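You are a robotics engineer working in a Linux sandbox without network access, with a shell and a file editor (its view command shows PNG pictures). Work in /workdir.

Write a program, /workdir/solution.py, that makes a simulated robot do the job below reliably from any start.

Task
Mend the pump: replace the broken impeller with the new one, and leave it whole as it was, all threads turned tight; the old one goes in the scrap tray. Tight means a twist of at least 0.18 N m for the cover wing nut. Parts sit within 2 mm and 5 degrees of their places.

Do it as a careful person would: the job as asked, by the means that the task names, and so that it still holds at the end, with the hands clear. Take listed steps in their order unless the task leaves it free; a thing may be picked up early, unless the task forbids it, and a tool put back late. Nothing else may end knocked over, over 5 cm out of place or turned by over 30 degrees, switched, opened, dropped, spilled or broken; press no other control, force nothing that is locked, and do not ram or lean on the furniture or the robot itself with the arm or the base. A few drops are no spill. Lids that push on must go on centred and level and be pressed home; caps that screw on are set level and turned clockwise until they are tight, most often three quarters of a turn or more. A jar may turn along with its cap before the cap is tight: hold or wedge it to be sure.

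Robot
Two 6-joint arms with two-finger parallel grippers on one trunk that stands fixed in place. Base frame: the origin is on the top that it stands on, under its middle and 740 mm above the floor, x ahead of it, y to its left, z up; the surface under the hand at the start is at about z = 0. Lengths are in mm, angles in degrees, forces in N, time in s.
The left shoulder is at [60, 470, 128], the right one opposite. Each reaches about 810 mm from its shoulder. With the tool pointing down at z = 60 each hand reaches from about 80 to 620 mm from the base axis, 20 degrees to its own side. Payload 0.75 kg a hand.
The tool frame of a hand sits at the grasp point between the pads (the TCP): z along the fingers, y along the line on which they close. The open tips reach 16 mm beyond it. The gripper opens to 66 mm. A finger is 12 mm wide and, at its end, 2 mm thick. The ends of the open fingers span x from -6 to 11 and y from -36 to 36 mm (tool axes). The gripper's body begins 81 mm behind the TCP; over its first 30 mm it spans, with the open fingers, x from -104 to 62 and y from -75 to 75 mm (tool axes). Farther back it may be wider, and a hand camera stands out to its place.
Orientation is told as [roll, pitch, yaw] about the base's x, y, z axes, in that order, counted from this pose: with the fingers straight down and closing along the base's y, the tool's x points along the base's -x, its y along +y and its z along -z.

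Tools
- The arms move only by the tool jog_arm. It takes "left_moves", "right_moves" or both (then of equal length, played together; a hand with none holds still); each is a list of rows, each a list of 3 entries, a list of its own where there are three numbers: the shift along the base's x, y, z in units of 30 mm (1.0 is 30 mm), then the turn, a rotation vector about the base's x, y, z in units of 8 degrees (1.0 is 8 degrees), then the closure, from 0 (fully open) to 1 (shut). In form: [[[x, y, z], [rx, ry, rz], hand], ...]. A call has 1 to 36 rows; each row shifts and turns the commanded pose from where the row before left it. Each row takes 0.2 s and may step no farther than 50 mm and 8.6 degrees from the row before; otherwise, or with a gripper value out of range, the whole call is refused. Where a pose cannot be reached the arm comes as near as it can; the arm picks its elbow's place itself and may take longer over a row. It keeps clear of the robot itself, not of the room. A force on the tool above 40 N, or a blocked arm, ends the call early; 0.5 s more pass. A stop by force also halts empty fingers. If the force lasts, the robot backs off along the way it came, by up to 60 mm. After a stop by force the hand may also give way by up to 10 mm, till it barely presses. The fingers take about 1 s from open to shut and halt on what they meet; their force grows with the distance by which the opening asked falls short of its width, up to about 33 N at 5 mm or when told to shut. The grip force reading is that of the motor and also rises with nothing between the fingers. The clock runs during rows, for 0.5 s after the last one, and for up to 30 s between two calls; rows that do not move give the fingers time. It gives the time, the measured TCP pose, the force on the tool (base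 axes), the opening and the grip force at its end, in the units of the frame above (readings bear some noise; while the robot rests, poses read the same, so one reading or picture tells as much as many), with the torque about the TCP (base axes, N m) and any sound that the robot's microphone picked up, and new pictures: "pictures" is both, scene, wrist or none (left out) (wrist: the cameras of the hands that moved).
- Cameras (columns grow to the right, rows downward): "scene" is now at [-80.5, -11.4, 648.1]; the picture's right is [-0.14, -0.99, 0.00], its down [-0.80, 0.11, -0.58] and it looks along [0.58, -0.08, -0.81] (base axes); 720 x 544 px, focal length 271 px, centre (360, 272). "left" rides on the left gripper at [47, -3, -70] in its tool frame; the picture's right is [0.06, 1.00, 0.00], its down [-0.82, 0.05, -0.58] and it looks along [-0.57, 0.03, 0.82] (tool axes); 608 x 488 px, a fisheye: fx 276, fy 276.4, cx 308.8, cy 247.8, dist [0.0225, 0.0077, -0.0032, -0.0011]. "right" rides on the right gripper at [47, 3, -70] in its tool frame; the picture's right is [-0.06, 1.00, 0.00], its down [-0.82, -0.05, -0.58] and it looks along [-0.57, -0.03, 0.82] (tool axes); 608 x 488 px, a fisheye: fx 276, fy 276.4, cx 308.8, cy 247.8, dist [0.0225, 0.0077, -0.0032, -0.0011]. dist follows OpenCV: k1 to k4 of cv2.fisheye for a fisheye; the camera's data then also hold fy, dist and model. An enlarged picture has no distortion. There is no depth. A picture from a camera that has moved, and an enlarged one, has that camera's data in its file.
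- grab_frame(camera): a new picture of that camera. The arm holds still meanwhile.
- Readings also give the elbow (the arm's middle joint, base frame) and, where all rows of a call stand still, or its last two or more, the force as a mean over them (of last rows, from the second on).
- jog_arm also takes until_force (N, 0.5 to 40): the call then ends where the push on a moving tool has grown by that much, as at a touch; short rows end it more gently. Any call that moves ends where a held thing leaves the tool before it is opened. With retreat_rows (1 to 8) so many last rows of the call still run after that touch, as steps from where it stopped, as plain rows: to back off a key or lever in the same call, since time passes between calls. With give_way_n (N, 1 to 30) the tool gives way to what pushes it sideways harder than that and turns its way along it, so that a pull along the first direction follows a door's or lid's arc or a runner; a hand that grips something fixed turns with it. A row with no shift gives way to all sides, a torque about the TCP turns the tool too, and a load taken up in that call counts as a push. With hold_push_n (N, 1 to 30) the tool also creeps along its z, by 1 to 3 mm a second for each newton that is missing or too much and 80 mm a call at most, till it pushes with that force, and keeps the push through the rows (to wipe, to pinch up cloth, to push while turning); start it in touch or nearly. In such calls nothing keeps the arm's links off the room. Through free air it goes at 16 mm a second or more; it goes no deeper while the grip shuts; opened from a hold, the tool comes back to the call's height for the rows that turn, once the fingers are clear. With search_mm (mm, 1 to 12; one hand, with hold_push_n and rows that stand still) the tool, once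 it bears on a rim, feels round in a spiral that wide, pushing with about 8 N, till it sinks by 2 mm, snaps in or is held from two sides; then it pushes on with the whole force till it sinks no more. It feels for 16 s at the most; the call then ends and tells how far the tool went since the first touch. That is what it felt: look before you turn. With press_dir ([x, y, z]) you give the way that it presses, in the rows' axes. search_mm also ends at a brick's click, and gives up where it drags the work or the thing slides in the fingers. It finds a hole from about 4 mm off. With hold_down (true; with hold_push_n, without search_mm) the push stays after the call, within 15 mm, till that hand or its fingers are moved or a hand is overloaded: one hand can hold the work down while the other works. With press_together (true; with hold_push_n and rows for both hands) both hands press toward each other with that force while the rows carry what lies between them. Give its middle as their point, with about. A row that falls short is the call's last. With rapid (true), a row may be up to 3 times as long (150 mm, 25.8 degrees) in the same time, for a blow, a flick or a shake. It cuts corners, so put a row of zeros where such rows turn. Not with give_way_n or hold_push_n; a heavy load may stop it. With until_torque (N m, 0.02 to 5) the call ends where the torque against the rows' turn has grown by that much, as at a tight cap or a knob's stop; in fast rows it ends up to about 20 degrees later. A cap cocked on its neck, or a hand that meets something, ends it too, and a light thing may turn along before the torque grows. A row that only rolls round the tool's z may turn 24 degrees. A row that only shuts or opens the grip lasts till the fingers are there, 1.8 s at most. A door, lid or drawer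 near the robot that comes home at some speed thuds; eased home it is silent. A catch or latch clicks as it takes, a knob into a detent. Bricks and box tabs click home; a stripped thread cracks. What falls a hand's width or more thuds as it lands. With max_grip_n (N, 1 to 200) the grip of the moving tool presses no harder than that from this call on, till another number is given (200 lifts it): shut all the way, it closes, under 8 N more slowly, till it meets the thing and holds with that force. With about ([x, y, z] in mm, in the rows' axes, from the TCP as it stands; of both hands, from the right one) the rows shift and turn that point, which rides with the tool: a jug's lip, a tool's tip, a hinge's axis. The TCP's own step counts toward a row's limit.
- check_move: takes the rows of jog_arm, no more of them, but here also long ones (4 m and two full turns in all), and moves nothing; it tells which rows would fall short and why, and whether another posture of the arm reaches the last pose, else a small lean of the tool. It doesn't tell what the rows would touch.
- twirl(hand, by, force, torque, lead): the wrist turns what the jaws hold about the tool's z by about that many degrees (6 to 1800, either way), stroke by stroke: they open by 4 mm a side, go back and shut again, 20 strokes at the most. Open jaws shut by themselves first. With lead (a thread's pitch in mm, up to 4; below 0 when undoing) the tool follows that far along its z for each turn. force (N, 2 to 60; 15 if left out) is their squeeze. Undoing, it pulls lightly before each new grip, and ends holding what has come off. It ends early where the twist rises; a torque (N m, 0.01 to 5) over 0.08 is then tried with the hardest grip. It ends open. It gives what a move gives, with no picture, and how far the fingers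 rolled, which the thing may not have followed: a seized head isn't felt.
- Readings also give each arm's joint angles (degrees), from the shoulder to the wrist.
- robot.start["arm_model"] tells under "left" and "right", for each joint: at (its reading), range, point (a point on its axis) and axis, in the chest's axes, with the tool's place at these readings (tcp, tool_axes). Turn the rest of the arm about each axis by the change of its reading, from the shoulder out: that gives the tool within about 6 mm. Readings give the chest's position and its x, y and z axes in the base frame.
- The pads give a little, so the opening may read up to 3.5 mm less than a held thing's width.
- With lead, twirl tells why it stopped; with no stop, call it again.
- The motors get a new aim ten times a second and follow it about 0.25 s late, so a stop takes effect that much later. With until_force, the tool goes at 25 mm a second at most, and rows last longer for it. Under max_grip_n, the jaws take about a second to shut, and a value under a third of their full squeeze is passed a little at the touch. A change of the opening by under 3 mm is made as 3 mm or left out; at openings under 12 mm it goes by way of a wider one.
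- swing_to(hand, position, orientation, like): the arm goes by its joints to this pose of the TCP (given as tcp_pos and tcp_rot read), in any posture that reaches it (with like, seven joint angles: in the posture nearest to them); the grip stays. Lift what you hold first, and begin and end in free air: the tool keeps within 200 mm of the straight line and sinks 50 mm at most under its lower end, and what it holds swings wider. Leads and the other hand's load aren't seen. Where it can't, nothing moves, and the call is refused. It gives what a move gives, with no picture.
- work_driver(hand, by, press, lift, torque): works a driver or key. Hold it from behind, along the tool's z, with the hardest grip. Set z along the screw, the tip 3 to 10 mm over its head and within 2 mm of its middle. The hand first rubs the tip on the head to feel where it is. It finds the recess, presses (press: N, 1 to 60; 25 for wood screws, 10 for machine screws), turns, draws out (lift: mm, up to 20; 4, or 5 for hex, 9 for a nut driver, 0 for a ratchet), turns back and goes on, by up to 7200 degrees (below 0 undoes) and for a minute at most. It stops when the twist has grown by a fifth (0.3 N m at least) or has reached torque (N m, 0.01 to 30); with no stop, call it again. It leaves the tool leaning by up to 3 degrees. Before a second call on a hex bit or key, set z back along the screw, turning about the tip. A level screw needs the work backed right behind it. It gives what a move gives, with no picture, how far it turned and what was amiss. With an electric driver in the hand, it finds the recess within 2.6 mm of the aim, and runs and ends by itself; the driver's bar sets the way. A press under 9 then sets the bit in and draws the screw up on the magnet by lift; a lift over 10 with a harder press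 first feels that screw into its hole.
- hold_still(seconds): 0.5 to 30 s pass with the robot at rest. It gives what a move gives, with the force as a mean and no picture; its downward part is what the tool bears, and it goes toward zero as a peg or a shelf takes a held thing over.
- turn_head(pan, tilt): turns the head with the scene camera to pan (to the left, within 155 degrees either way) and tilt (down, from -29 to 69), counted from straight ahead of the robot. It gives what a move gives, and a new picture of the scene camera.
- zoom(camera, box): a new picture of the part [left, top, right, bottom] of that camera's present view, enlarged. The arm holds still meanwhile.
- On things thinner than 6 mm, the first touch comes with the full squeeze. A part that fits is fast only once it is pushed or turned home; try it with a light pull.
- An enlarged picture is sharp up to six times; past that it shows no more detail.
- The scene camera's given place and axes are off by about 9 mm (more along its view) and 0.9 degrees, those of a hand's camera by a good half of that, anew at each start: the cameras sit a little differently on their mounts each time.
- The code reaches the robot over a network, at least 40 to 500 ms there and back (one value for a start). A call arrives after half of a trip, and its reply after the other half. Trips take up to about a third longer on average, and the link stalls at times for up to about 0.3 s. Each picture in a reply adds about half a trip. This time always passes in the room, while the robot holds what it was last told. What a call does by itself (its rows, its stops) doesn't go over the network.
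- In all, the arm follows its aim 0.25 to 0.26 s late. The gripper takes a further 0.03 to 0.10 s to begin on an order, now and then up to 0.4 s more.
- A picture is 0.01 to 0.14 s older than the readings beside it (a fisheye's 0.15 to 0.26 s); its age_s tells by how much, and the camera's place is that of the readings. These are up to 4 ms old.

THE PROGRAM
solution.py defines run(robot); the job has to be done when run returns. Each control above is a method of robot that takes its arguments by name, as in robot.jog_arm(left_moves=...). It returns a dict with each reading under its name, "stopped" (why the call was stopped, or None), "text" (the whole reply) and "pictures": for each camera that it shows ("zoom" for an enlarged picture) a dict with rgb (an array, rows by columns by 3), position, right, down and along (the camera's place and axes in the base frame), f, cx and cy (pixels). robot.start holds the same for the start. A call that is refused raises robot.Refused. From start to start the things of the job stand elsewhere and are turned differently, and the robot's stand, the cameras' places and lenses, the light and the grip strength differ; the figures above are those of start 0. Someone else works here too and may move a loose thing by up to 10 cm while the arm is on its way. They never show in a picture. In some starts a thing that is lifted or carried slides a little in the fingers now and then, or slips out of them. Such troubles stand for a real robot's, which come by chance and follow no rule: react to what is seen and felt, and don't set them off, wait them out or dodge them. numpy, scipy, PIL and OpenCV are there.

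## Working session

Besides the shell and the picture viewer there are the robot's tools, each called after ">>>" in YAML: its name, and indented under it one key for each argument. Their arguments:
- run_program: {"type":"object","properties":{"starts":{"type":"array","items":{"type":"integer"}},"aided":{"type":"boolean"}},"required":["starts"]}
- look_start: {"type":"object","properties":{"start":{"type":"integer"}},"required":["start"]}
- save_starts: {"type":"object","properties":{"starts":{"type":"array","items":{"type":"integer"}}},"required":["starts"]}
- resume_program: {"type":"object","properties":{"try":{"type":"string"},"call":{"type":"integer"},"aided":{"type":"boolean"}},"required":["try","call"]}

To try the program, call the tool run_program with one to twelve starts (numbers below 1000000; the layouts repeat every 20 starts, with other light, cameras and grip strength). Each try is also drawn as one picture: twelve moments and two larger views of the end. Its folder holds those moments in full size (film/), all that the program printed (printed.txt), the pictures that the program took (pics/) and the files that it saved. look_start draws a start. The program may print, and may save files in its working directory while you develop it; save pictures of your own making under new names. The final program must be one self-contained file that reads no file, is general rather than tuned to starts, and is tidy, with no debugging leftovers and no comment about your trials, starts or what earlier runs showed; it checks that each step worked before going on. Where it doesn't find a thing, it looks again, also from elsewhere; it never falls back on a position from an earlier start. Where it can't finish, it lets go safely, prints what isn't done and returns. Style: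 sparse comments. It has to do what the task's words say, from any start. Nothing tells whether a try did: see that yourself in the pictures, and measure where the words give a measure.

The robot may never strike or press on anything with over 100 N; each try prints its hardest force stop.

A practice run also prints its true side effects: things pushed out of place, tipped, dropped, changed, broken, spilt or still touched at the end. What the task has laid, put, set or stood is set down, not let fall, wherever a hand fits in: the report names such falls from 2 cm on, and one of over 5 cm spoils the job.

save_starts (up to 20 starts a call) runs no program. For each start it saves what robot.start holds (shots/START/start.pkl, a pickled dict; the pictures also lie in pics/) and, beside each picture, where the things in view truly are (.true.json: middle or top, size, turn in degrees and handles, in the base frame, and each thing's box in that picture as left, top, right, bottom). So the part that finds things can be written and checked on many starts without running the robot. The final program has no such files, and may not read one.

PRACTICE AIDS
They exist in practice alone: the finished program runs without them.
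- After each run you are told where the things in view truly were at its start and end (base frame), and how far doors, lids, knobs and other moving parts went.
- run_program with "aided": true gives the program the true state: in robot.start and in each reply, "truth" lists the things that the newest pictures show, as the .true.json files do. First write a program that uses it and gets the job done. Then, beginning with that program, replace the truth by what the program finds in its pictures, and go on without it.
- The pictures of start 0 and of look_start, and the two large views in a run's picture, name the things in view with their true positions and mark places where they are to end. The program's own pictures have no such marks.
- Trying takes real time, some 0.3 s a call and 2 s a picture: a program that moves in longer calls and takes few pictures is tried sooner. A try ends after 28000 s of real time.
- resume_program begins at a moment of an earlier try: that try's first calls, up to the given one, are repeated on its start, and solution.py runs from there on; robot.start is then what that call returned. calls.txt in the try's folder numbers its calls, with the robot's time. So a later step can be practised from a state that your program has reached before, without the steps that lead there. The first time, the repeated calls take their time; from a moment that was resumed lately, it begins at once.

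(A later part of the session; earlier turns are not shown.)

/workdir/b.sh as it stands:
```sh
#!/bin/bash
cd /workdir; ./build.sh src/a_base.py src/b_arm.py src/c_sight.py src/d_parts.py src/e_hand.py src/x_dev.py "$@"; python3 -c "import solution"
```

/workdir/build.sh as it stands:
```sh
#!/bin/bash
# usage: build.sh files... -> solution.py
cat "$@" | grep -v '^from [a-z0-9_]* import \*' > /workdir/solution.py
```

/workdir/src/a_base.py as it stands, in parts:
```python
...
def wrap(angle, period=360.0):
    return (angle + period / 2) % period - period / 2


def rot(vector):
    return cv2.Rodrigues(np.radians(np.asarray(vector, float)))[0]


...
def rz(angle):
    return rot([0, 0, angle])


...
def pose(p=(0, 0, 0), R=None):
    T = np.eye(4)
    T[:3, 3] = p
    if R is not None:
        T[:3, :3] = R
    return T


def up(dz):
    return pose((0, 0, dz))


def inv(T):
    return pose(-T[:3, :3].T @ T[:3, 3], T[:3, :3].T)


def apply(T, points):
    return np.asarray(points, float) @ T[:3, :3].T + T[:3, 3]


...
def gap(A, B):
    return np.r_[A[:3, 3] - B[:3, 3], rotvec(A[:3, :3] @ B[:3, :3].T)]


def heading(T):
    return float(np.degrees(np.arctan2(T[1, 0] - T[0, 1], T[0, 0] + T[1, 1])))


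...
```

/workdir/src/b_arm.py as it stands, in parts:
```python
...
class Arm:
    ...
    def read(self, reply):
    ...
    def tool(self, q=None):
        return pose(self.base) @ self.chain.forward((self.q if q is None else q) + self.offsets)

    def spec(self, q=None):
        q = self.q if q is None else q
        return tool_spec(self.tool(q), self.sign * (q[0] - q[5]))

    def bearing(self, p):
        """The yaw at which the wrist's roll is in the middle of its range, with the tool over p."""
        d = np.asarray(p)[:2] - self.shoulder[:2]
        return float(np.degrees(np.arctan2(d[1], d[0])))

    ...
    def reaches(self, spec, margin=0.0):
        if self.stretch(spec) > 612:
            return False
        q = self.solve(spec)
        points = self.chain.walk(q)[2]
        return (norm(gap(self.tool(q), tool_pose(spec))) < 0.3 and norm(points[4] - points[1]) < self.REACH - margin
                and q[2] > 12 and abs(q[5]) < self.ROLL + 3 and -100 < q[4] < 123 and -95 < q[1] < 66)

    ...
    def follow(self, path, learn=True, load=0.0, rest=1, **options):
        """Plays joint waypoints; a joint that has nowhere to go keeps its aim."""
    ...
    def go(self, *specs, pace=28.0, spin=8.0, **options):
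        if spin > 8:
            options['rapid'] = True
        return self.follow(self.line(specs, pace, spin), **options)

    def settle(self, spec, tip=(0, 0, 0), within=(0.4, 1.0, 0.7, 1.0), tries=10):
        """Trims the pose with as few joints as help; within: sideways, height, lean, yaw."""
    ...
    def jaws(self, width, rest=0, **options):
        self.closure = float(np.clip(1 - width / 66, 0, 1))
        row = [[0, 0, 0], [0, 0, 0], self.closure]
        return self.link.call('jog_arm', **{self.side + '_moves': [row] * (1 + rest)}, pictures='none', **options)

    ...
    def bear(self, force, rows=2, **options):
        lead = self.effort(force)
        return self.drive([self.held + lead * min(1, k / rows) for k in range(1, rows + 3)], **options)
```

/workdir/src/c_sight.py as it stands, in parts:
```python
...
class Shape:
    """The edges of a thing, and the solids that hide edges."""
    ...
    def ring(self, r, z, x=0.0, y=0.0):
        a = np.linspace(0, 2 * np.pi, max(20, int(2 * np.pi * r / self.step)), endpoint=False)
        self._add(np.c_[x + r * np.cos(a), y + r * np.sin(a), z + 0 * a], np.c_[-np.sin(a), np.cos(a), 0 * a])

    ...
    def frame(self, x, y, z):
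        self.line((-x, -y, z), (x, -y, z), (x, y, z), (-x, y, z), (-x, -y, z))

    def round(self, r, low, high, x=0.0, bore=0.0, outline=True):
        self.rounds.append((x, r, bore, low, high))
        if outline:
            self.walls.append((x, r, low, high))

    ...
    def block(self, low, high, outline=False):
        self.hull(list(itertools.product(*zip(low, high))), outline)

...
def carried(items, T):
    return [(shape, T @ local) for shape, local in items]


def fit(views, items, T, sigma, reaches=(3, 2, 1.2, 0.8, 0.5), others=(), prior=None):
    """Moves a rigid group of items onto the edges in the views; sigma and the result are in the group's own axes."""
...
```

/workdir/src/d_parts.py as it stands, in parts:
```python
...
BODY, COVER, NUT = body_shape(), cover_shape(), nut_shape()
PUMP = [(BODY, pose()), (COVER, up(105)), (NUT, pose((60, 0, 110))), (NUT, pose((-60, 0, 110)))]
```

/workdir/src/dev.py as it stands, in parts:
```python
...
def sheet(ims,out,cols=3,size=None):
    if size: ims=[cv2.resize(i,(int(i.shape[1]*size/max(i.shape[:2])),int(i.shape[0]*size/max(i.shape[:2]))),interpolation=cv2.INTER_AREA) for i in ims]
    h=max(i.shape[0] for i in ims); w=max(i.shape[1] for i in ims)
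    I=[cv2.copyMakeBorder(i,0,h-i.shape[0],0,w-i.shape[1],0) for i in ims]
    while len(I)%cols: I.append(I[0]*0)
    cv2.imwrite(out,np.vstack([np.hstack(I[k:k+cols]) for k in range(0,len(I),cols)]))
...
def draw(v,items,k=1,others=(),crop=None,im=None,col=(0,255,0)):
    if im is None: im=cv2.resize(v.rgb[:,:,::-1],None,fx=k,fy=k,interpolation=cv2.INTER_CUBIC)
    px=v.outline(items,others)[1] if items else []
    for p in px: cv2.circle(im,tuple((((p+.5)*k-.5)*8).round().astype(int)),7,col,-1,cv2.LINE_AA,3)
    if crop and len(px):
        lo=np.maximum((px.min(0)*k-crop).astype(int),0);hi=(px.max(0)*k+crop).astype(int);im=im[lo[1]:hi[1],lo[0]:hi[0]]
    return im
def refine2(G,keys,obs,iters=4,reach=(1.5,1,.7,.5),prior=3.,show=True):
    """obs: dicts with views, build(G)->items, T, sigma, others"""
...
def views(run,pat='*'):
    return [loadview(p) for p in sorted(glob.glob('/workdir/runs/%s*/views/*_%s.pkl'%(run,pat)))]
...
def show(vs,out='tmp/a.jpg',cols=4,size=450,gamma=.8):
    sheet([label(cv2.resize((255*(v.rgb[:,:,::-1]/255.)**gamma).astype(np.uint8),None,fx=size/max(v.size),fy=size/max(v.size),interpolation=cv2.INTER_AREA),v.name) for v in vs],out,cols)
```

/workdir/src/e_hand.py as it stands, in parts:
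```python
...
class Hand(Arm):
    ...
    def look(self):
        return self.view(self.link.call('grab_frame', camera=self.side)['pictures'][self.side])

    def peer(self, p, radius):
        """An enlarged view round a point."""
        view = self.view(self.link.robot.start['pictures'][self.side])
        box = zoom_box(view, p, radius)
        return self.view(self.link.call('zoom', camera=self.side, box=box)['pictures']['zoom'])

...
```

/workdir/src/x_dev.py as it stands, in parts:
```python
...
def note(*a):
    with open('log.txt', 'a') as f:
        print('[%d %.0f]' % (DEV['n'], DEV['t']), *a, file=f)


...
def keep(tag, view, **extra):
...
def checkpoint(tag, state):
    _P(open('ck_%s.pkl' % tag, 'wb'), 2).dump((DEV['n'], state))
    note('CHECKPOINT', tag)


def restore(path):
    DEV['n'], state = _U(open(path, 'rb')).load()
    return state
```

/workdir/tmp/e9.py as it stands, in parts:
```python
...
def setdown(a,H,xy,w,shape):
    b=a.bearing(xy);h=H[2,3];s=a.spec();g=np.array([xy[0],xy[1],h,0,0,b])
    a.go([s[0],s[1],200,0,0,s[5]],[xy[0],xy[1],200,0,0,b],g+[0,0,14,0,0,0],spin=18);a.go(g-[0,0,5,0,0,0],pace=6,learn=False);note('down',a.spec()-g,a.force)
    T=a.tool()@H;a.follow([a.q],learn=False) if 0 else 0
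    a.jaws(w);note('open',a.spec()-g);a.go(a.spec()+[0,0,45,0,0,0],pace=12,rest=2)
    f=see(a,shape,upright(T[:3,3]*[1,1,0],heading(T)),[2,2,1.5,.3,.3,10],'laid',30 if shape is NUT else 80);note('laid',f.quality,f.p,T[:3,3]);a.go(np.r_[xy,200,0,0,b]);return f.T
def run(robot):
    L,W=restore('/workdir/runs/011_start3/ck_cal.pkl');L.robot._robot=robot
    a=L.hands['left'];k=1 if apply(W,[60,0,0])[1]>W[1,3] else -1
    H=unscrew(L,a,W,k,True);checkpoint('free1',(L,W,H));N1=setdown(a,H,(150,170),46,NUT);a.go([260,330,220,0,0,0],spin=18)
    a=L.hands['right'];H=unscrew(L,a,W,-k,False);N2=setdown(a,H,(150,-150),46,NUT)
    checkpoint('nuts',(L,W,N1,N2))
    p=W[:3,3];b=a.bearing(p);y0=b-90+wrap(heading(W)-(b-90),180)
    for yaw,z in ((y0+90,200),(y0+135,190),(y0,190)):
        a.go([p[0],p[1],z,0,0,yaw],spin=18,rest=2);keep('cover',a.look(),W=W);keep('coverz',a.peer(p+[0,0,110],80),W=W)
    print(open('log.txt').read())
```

View /workdir/tmp/a.jpg

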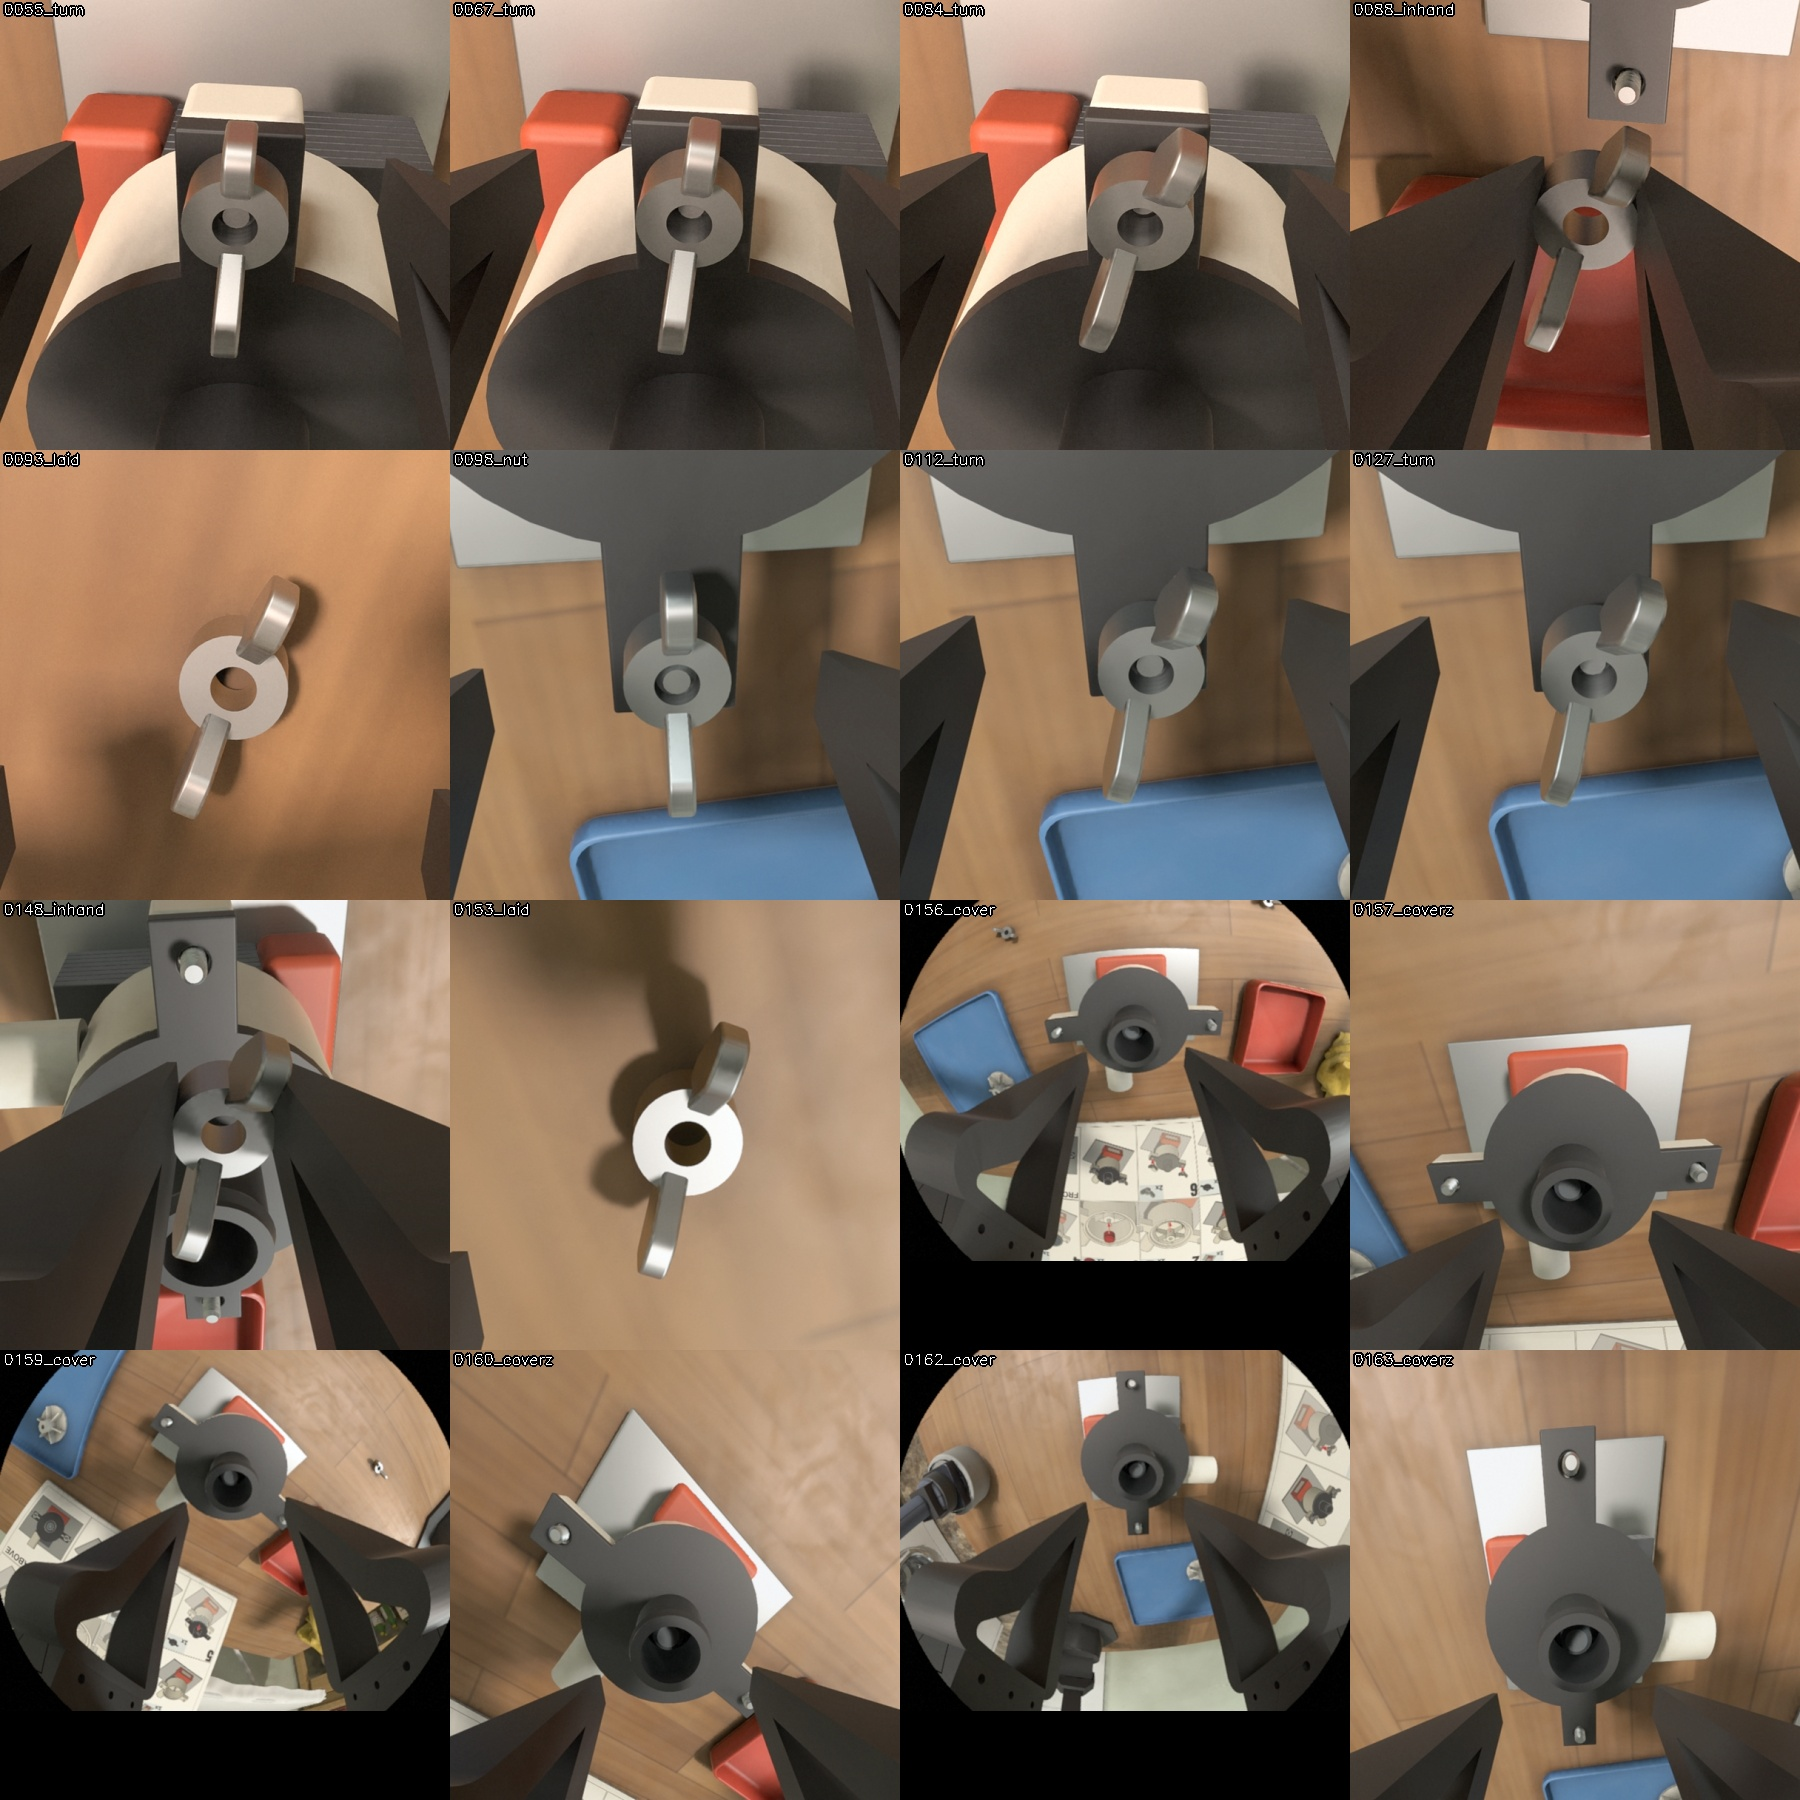

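```bash
cd /workdir && python3 - <<'E'
s=open('tmp/e9.py').read()
s=s[:s.index('def run(robot)')]
s=s.replace("T=a.tool()@H;a.follow([a.q],learn=False) if 0 else 0","T=a.tool()@H;a.held=a.q.copy();a.bear([0,0,0],1);note('eased',a.spec()-g,a.force)").replace("g-[0,0,5,0,0,0]","g-[0,0,3,0,0,0]")
s+='''
def survey(a,W,tag,z,zc,r,leans=((0,0,0),(60,14,0),(-60,0,14),(120,-12,-8))):
    p=W[:3,3];b=a.bearing(p)
    for yaw,lx,ly in leans:
        R=rot([lx,ly,0])@rz(b+yaw);c=p+[0,0,zc]+R@[25,0,z-zc];s=np.r_[c,lx,ly,b+yaw]
        while not a.reaches(s,5): s[:2]-=5*rz(b)[:2,0]
        a.go(s,spin=18,rest=2);keep(tag+'w',a.look(),W=W);keep(tag,a.peer(p+[0,0,zc],r),W=W)
def grab(a,T,shape,h,w,yaw,e=3,force=200):
    p=T[:3,3];g=np.r_[p+rz(yaw)@[e,0,0]+[0,0,h+15.5],0,0,yaw];a.jaws(w)
    a.go(g+[0,0,35,0,0,0],spin=18);a.settle(g+[0,0,35,0,0,0],within=(1,3,1,2));a.go(g,pace=8);note(a.settle(g,within=(.7,1,1,2)),a.trims,a.spec()-g)
    r=a.jaws(0,1,max_grip_n=force);note('grip',a.width,r[a.side+'_grasp_force'],a.spec()-g);return inv(a.tool())@T
'''
open('tmp/lib1.py','w').write(s)
E
cat > tmp/e10.py <<'E'
def run(robot):
    L,W,N1,N2=restore('/workdir/runs/012_start3/ck_nuts.pkl');L.robot._robot=robot
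    a=L.hands['right'];p=W[:3,3];b=a.bearing(p);y0=b+wrap(heading(W)+90-b,180)
    a.go([p[0],p[1],190,0,0,y0],spin=18,rest=2);f=fit([a.look()],PUMP[:2],W,[4,4,1,.3,.3,3]);W=f.T;note(f.quality,f.p,heading(W))
    H=grab(a,W@up(105),COVER,20,50,y0);keep('coverheld',a.look(),W=W,tool=a.tool())
    for dz in (8,8,40):
        a.go(a.spec()+[0,0,dz,0,0,0],pace=8,rest=2);note('lift',a.spec(),a.force,a.width)
    keep('coverheld',a.look(),W=W,tool=a.tool());keep('coverheldz',a.peer(apply(a.tool()@H,[0,0,10]),85),W=W,tool=a.tool())
    C=setdown(a,H,(130,-270),50,COVER)
    survey(a,C,'coverlaid',110,10,85,((0,0,0),(70,14,0)))
    survey(a,W,'screen',185,105,75)
    checkpoint('cover',(L,W,N1,N2,C))
    print(open('log.txt').read())
E
./b.sh tmp/lib1.py tmp/e10.py
```

```text
(no output)
```

>>> resume_program:
  try: "012_start3"
  call: 154
  aided: true

```text
start 3: the program ran to its end; ended at 352 s after 43 calls; force stops 1, the hardest at 40 N; side effects: none; picture: runs/013_start3/film.png
truly, at the start (base frame, mm): drain pump middle [276.0, -11.0, 59.0], turned -95.0 degrees; new impeller middle [369.0, -256.0, 16.0], turned -89.0 degrees; lint screen middle [267.0, -10.0, 112.0], turned -95.0 degrees; pump cover middle [267.0, -10.0, 125.0], turned -95.0 degrees; cover wing nut middle [272.0, 49.0, 120.0], turned -95.0 degrees; cover wing nut middle [262.0, -70.0, 120.0], turned -95.0 degrees; scrap tray top [324.0, 196.0, 4.0], turned -95.0 degrees; scrap tray middle [324.0, 196.0, 18.0], turned -95.0 degrees; drain pump leaflet middle [576.0, -41.0, 133.0], turned -94.0 degrees; blue parts tray middle [325.0, -307.0, 8.0], turned -89.0 degrees; yellow t-shirt middle [436.0, 437.0, 34.0], its own corners (two of the hem, then the upper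 outer ends) [[437.0, 368.0, 2.0], [437.0, 424.0, 1.0], [530.0, 465.0, 1.0], [355.0, 378.0, 5.0]], the middle of its top edge [442.0, 528.0, 2.0], 21% lying open
truly, at the end (base frame, mm): drain pump middle [278.0, -12.0, 59.0], turned -95.0 degrees; new impeller middle [369.0, -256.0, 16.0], turned -89.0 degrees; lint screen middle [269.0, -12.0, 112.0], turned -95.0 degrees; pump cover middle [124.0, -272.0, 20.0], turned -20.0 degrees; cover wing nut middle [148.0, 172.0, 10.0], turned -95.0 degrees; cover wing nut middle [149.0, -149.0, 10.0], turned 52.0 degrees; scrap tray top [324.0, 196.0, 4.0], turned -95.0 degrees; scrap tray middle [324.0, 196.0, 18.0], turned -95.0 degrees; yellow t-shirt middle [436.0, 437.0, 34.0], its own corners (two of the hem, then the upper outer ends) [[437.0, 368.0, 2.0], [437.0, 424.0, 1.0], [530.0, 465.0, 1.0], [355.0, 378.0, 5.0]], the middle of its top edge [442.0, 528.0, 2.0], 21% lying open; drain pump leaflet middle [576.0, -41.0, 133.0], turned -94.0 degrees; blue parts tray middle [325.0, -307.0, 8.0], turned -89.0 degrees
[156 304] 0.8455696202531645 [269.44 -10.58   0.21] -94.97457809338924
[165 315] 1.117112785404274 4 [-0.78 -0.05  0.46  0.31  0.   -0.06]
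[166 316] grip 30.9 33.0 [ 0.03 -0.45  0.31  0.21 -0.13 -0.03]
[168 318] lift [271.2  -11.6  147.06  -0.05   0.09  -5.13] [-0.61 -1.6  -7.  ] 30.9
[169 319] lift [271.   -11.76 149.79  -0.07   0.1   -5.26] [-1.47 -2.49 -7.8 ] 30.9
[170 322] lift [270.38 -12.17 190.57  -0.19   0.21  -4.91] [ -8.21 -15.72  -7.62] 30.9
[174 328] down [-2.16 -0.02  0.63  0.4  -0.04 -0.52] [-0.3 -4.1 25. ]
[175 330] eased [-3.51  0.16  0.68  0.36  0.06 -0.91] [ 2.5   2.96 -2.66]
[176 331] open [-3.98 -0.23  0.78  0.26  0.19 -1.01]
[178 333] laid 0.7637130801687764 [ 124.54 -272.29    1.41] [ 126.52 -272.62    0.61]
[197 352] CHECKPOINT cover
```

```bash
cd /workdir; python3 -c "
import sys;sys.path.insert(0,'src')
from dev import *
V=views('013');print([v.name for v in V]);show([v for v in V if v.name[-1]!='w'],cols=4)"
```

```text
['0167_coverheld', '0171_coverheld', '0172_coverheldz', '0178_laid', '0181_coverlaidw', '0182_coverlaid', '0184_coverlaidw', '0185_coverlaid', '0187_screenw', '0188_screen', '0190_screenw', '0191_screen', '0193_screenw', '0194_screen', '0196_screenw', '0197_screen']
```

View /workdir/tmp/a.jpg

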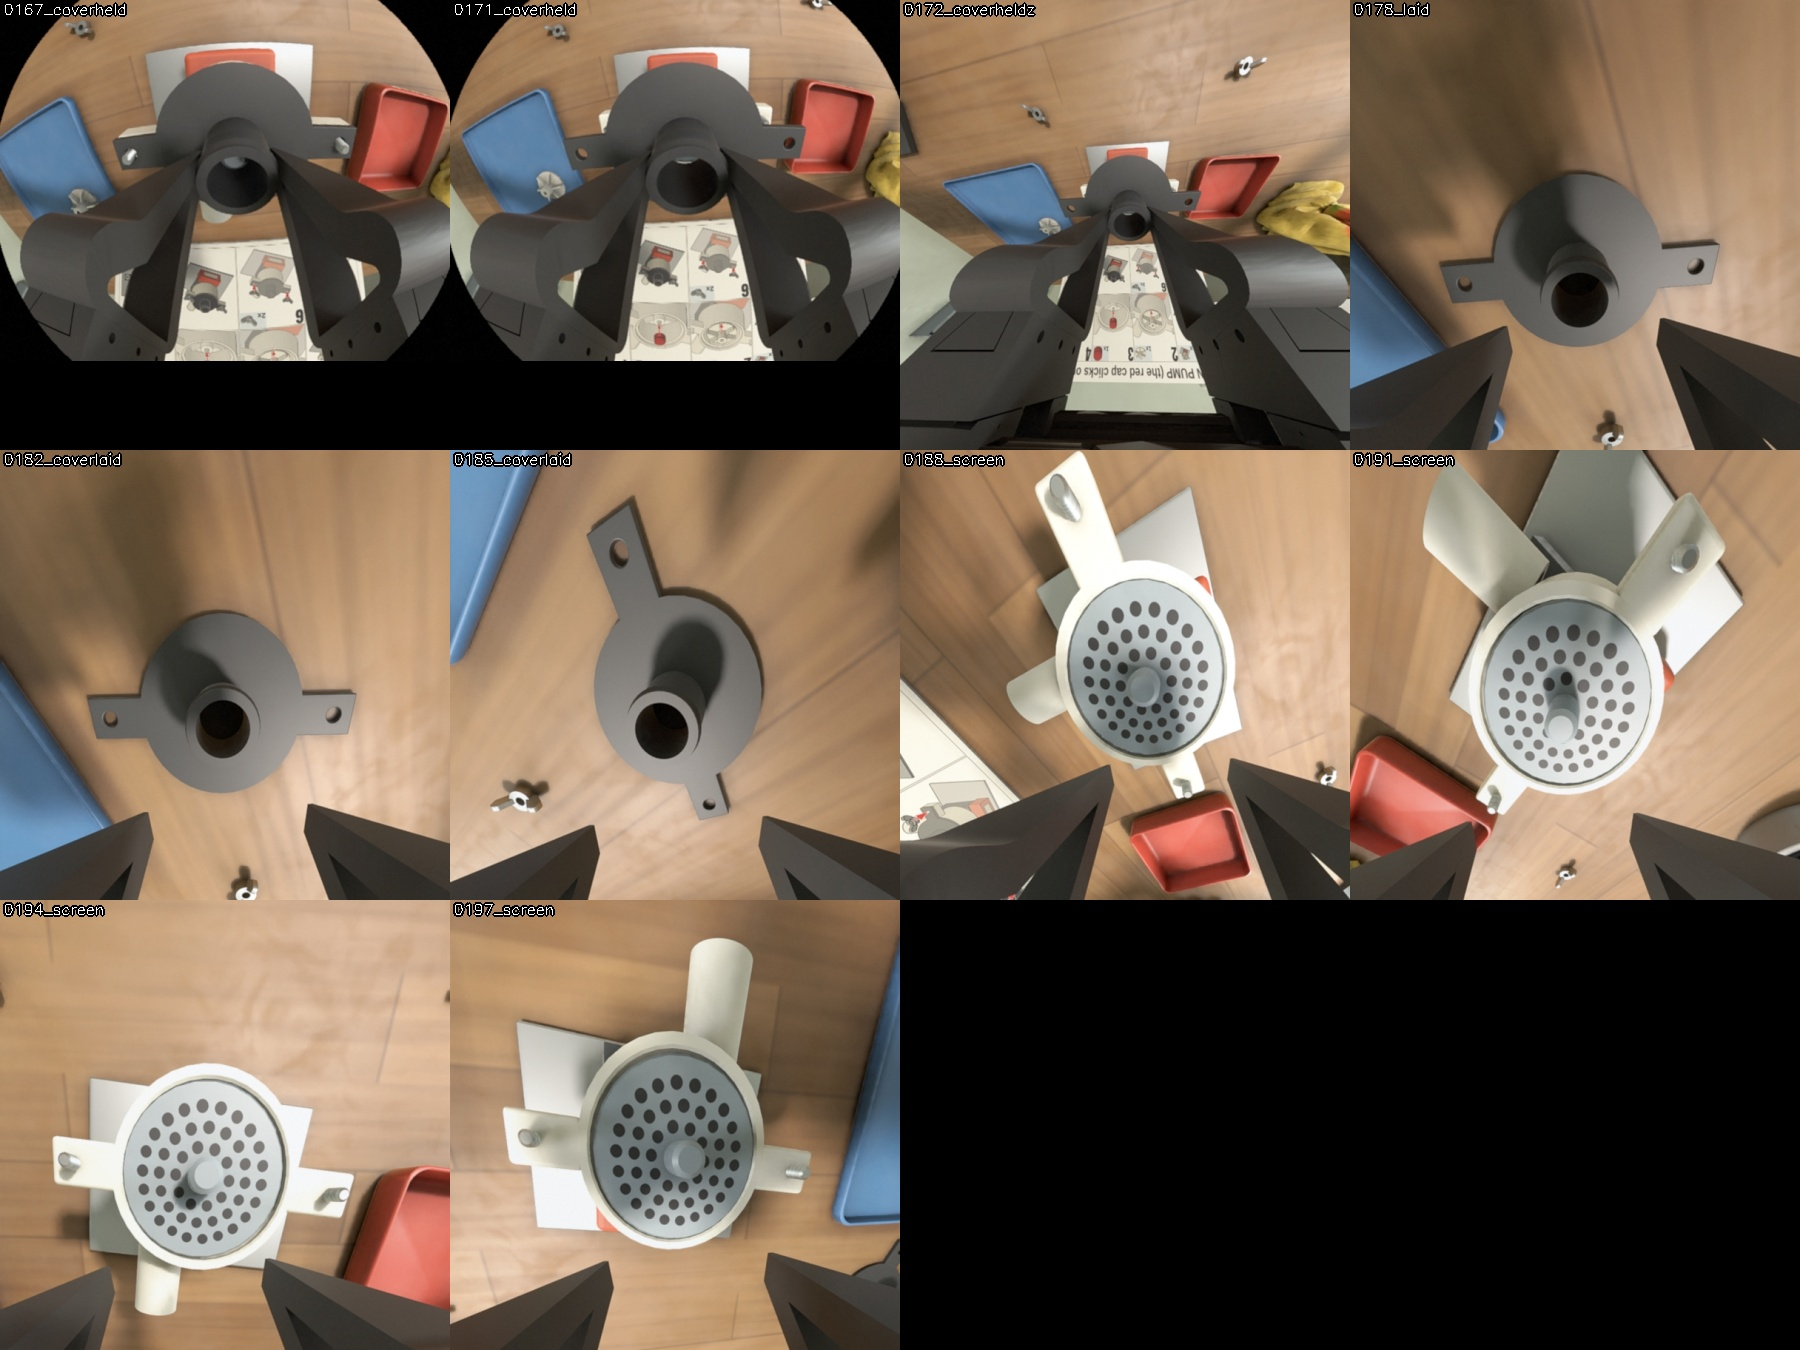

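```bash
cd /workdir && cat > tmp/e11.py <<'E'
def run(robot):
    L,W,N1,N2,C=restore('/workdir/runs/013_start3/ck_cover.pkl');L.robot._robot=robot
    a=L.hands['right'];p=W[:3,3];b=a.bearing(p);y0=b
    SC=Shape(2);SC.ring(37.5,3);SC.ring(6,24)
    H=grab(a,W@up(100),SC,10,30,y0);keep('screenheld',a.look(),W=W,tool=a.tool())
    for dz in (8,40):
        a.go(a.spec()+[0,0,dz,0,0,0],pace=8,rest=2);note('lift',a.spec(),a.force,a.width)
    keep('screenheld',a.look(),W=W,tool=a.tool());keep('screenheldz',a.peer(apply(a.tool()@H,[0,0,10]),45),W=W,tool=a.tool())
    S=setdown(a,H,(110,-60),40,SC)
    survey(a,S,'screenlaid',90,10,45,((0,0,0),(70,24,0)))
    survey(a,W,'inside',175,90,45)
    checkpoint('screen',(L,W,N1,N2,C,S))
    print(open('log.txt').read())
E
sed -i 's/(110,-60)/(135,20)/' tmp/e11.py; sed -i 's/(135,20)/(400,-120)/' tmp/e11.py; ./b.sh tmp/lib1.py tmp/e11.py; tail -2 runs/013_start3/calls.txt | cut -c1-200
```

```text
196 351.9 s grab_frame
197 352.1 s zoom
```

>>> resume_program:
  try: "013_start3"
  call: 197
  aided: true

```text
start 3: the program ran to its end; ended at 396 s after 38 calls; force stops 0; side effects: none; picture: runs/014_start3/film.png
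truly, at the start (base frame, mm): drain pump middle [276.0, -11.0, 59.0], turned -95.0 degrees; new impeller middle [369.0, -256.0, 16.0], turned -89.0 degrees; lint screen middle [267.0, -10.0, 112.0], turned -95.0 degrees; pump cover middle [267.0, -10.0, 125.0], turned -95.0 degrees; cover wing nut middle [272.0, 49.0, 120.0], turned -95.0 degrees; cover wing nut middle [262.0, -70.0, 120.0], turned -95.0 degrees; scrap tray top [324.0, 196.0, 4.0], turned -95.0 degrees; scrap tray middle [324.0, 196.0, 18.0], turned -95.0 degrees; drain pump leaflet middle [576.0, -41.0, 133.0], turned -94.0 degrees; blue parts tray middle [325.0, -307.0, 8.0], turned -89.0 degrees; yellow t-shirt middle [436.0, 437.0, 34.0], its own corners (two of the hem, then the upper outer ends) [[437.0, 368.0, 2.0], [437.0, 424.0, 1.0], [530.0, 465.0, 1.0], [355.0, 378.0, 5.0]], the middle of its top edge [442.0, 528.0, 2.0], 21% lying open
truly, at the end (base frame, mm): drain pump middle [278.0, -12.0, 59.0], turned -95.0 degrees; new impeller middle [369.0, -256.0, 16.0], turned -89.0 degrees; lint screen middle [396.0, -122.0, 12.0], turned -115.0 degrees; pump cover middle [124.0, -272.0, 20.0], turned -20.0 degrees; shaft cap middle [269.0, -11.0, 91.0], turned -95.0 degrees; cover wing nut middle [148.0, 172.0, 10.0], turned -95.0 degrees; cover wing nut middle [149.0, -149.0, 10.0], turned 52.0 degrees; broken impeller middle [269.0, -11.0, 72.0], turned -95.0 degrees; scrap tray top [324.0, 196.0, 4.0], turned -95.0 degrees; scrap tray middle [324.0, 196.0, 18.0], turned -95.0 degrees; yellow t-shirt middle [436.0, 437.0, 34.0], its own corners (two of the hem, then the upper outer ends) [[437.0, 368.0, 2.0], [437.0, 424.0, 1.0], [530.0, 465.0, 1.0], [355.0, 378.0, 5.0]], the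 middle of its top edge [442.0, 528.0, 2.0], 21% lying open; drain pump leaflet middle [576.0, -41.0, 133.0], turned -94.0 degrees; blue parts tray middle [325.0, -307.0, 8.0], turned -89.0 degrees
[204 362] 1.0133194894043032 1 [-0.36 -0.61  0.72 -0.24 -0.03  0.12]
[205 363] grip 12.5 32.8 [-0.47 -0.38 -1.12 -0.36  0.14  0.05]
[207 365] lift [270.13  -9.13 130.25  -0.68   0.27  65.5 ] [-0.43 -0.73 -5.06] 12.5
[208 367] lift [269.71  -8.25 169.33  -0.76   0.3   65.53] [ -7.04 -15.79  -5.9 ] 12.5
[212 373] down [-0.88 -0.03  1.21  0.25 -0.42  0.11] [-0.1 -1.  12.7]
[213 374] eased [-1.02  0.11  1.04  0.31 -0.51  0.19] [6.97 6.42 4.91]
[214 376] open [-1.03 -0.03  0.95  0.24 -0.59  0.13]
[216 378] laid 0.8984375 [ 396.43 -121.79    0.79] [ 397.89 -121.75    1.19]
[235 396] CHECKPOINT screen
```

```bash
cd /workdir; python3 -c "
import sys;sys.path.insert(0,'src')
from dev import *
V=views('014');print([v.name for v in V]);show([v for v in V if v.name[-1]!='w'][1:],cols=3,size=600)"
```

```text
['0206_screenheld', '0209_screenheld', '0210_screenheldz', '0216_laid', '0219_screenlaidw', '0220_screenlaid', '0222_screenlaidw', '0223_screenlaid', '0225_insidew', '0226_inside', '0228_insidew', '0229_inside', '0231_insidew', '0232_inside', '0234_insidew', '0235_inside']
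```

View /workdir/tmp/a.jpg

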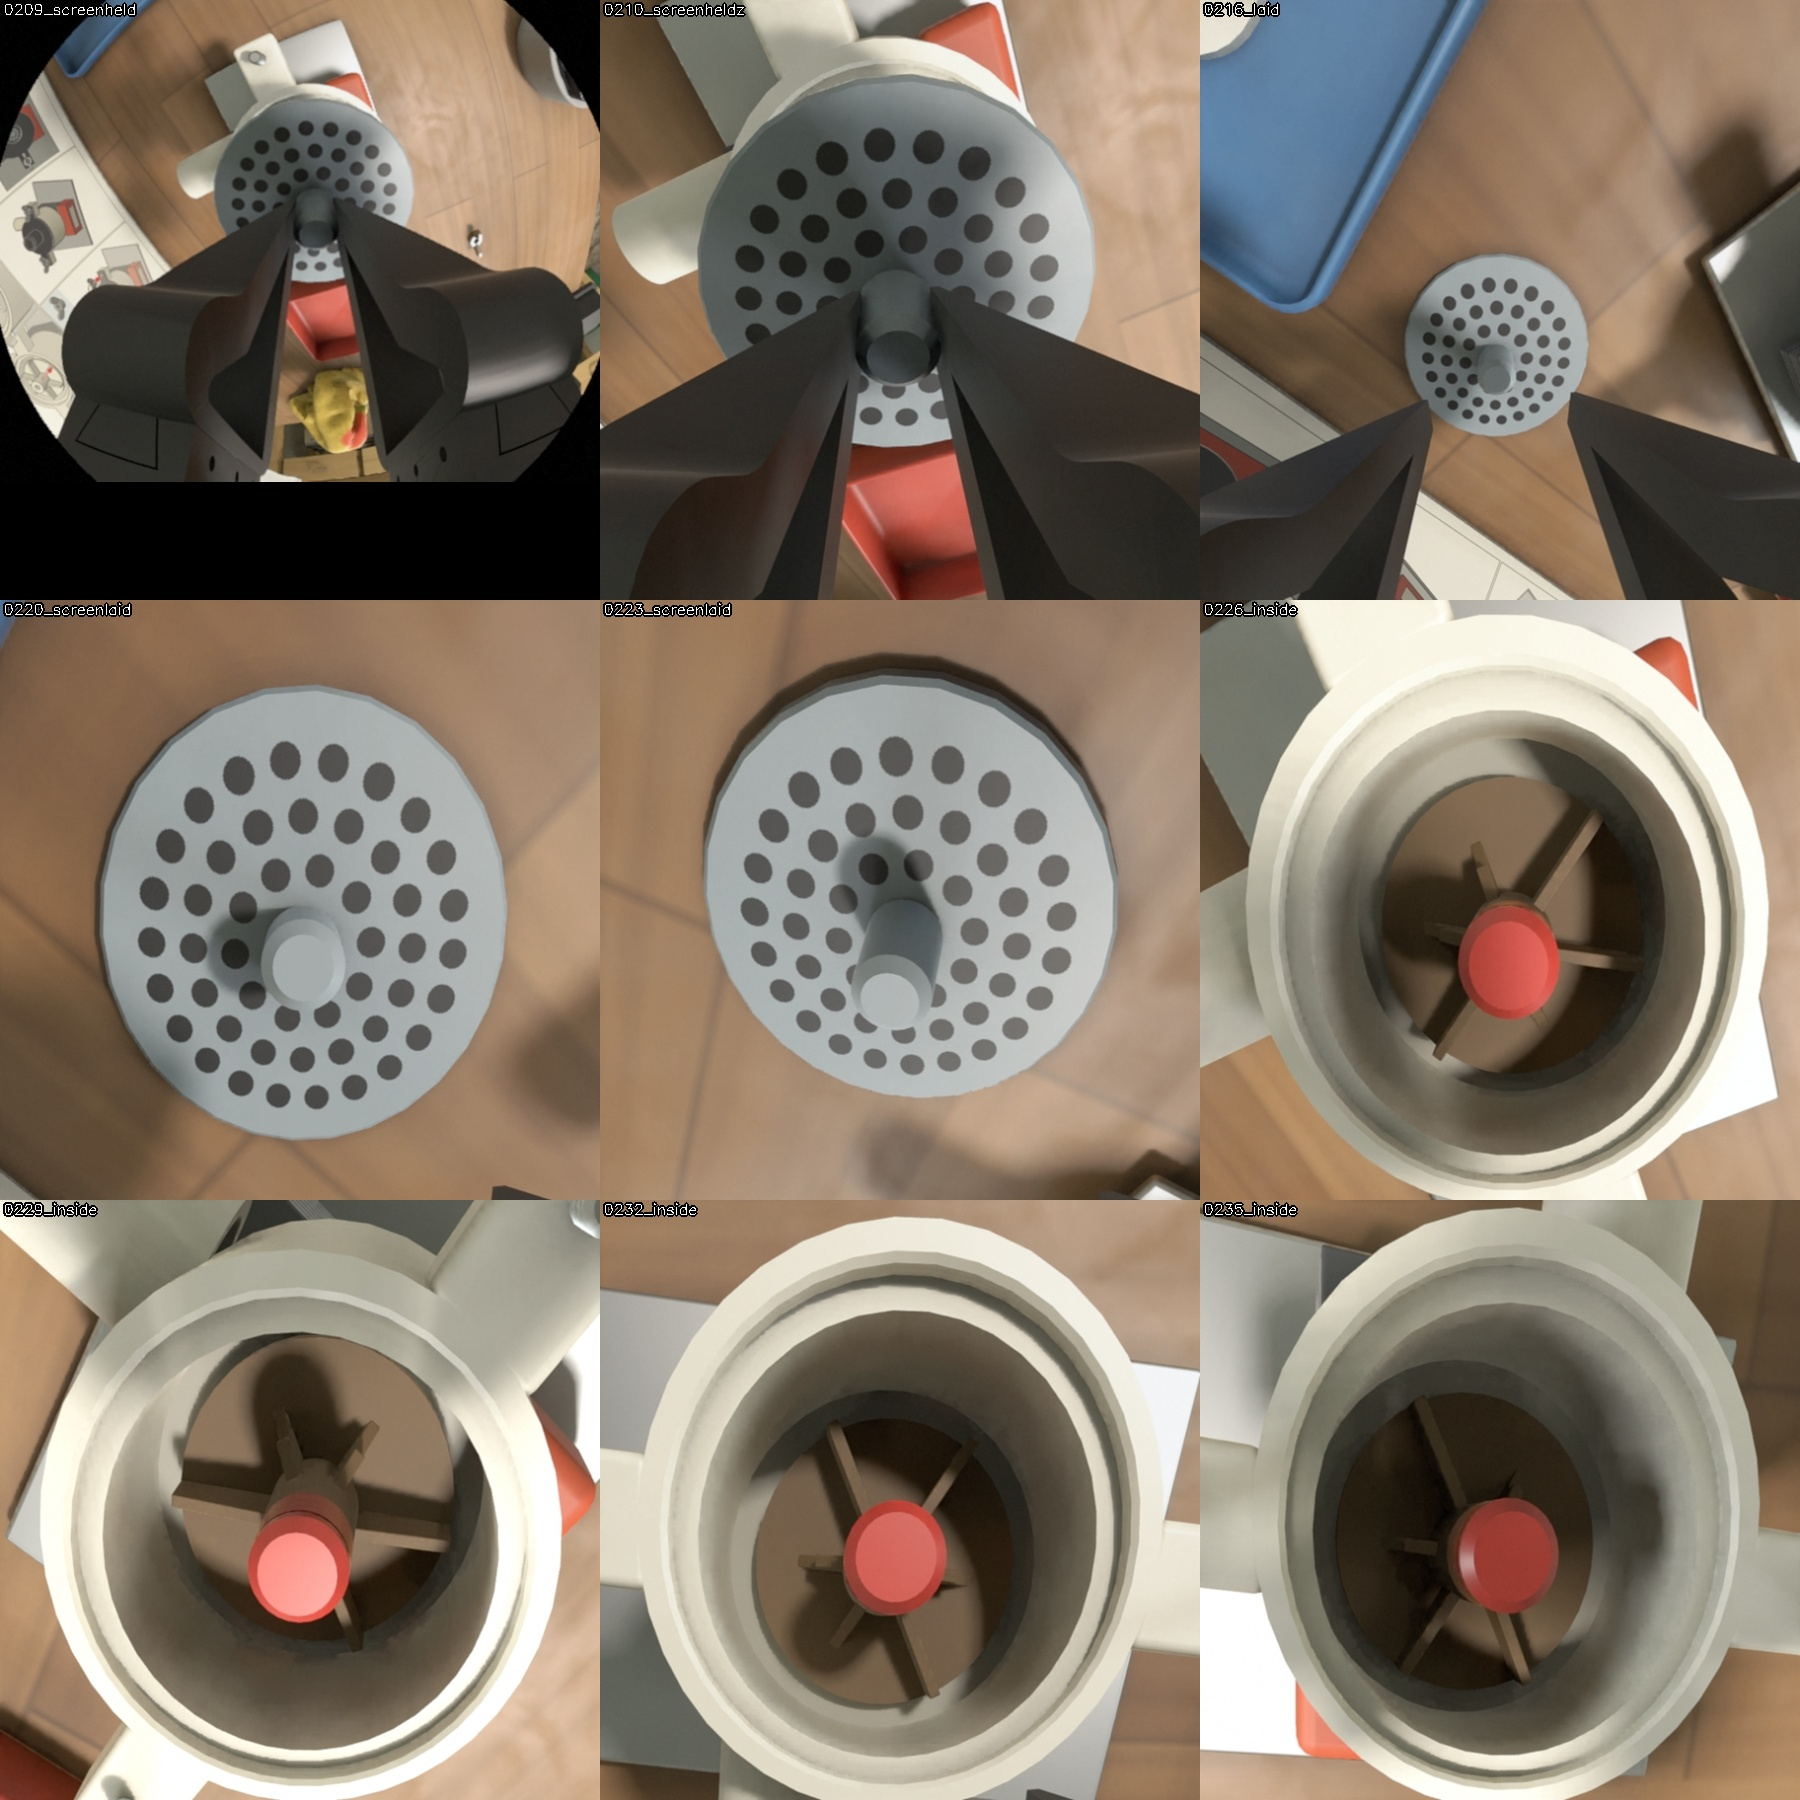

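```bash
cd /workdir && cat > tmp/n2.py <<'E'
import sys;sys.path[:0]=['src']
from dev import *;from e_hand import *
np.set_printoptions(suppress=True,linewidth=200,precision=2)
VI=views('014','inside');VW=views('014','insidew');W=VI[0].extra['W']
print([t for t in VI[0].truth if t['name'] in('shaft cap','broken impeller')])
def body(G,z=None):
    g=type('G',(),G);s=Shape(2.5)
    s.frame(g.bx,g.by,g.bz);s.ring(g.r,g.z0);s.ring(g.r,105);s.ring(g.rc,105);s.ring(g.rr,g.zr);s.ring(g.ri,g.zl);s.ring(g.ri,g.zf)
    s.round(g.r,g.z0,g.zl,bore=g.ri);s.round(g.r,g.zl,g.zr,bore=g.rr,outline=False);s.round(g.r,g.zr,105,bore=g.rc,outline=False);s.round(g.r,g.z0,g.zf,outline=False)
    for k in (1,-1):
        s.block((k*41,-g.ly,g.lz0),(k*g.lx,g.ly,g.lz1),True)
    s.block((-35,-52,0),(35,45,45));s.block((10,33,62),(36,78,92))
    t=Shape(.7)
    for k in (1,-1): t.ring(g.st,g.sz,k*g.sx);t.round(g.sr,105,g.sz-1,k*g.sx)
    return [(s,pose()),(t,pose())]
G=dict(bx=80,by=60,bz=5.8,r=43,z0=55,rc=39,rr=38,zr=104,ri=34,zl=100,zf=60,ly=9.7,lx=69.7,lz0=95,lz1=104.7,st=2.1,sz=118,sx=60,sr=2.9)
def cap(G):
    g=type('G',(),G);s=Shape(1);s.ring(g.rt,g.h);s.ring(g.r,g.h1);s.ring(g.r,0);s.round(g.r,0,g.h1);return [(s,pose())]
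GC=dict(rt=6.5,h=12,r=8,h1=10.5)
obs=[dict(views=[v,w],build=body,T=W,sigma=[1,1,.3,.2,.2,1]) for v,w in zip(VI,VW)]
G=refine2(G,list(G),obs,8,(2,1.5,1,.7,.5))
for o in obs: print(o['q'],gap(inv(W)@o['T']@up(100),up(100)))
oc=[dict(views=[v],build=cap,T=o['T']@up(85),sigma=[.15,.15,.1,.1,.1,.1]) for v,o in zip(VI,obs)]
GC=refine2(GC,list(GC),oc,8,(1.5,1,.7,.5))
sheet([draw(o['views'][0],carried(body(G),o['T'])+carried(cap(GC),c['T'])) for o,c in zip(obs[:3],oc)]+[draw(o['views'][1],carried(body(G),o['T']),1.6)[:560,180:788] for o in obs[:3]],'tmp/a.jpg',3)
E
python3 tmp/n2.py
```

```text
[{'name': 'shaft cap', 'centre': [269.0, -11.0, 91.0], 'size': [18.0, 18.0, 14.0], 'yaw': -95.0, 'tilt': 0, 'foot_top_z': [84.0, 98.0]}, {'name': 'broken impeller', 'centre': [269.0, -11.0, 72.0], 'size': [56.0, 56.0, 24.0], 'yaw': -95.0, 'tilt': 0, 'foot_top_z': [60.0, 84.0]}]
0.825 bx=79.70(0.14) by=59.55(0.10) bz=7.07(0.32) r=42.93(0.05) z0=57.03(0.59) rc=39.15(0.04) rr=38.12(0.04) zr=103.99(0.04) ri=33.83(0.04) zl=99.94(0.04) zf=58.15(0.09) ly=9.88(0.02) lx=69.86(0.11) lz0=89.29(0.54) lz1=103.69(0.15) st=2.06(0.03) sz=118.32(0.10) sx=59.84(0.07) sr=2.95(0.02)
0.8133680555555556 [ 0.28 -0.02  0.01 -0.2  -0.11 -0.07]
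0.8464800678541137 [ 0.31  0.05 -0.07 -0.15 -0.06 -0.11]
0.8253105590062112 [-0.35  0.31  0.53 -0.21 -0.04 -0.06]
0.8163934426229508 [ 0.33  0.66 -0.49  0.01 -0.01 -0.04]
0.452 rt=6.96(0.01) h=14.43(0.10) r=8.59(0.02) h1=10.50(3.00)
```

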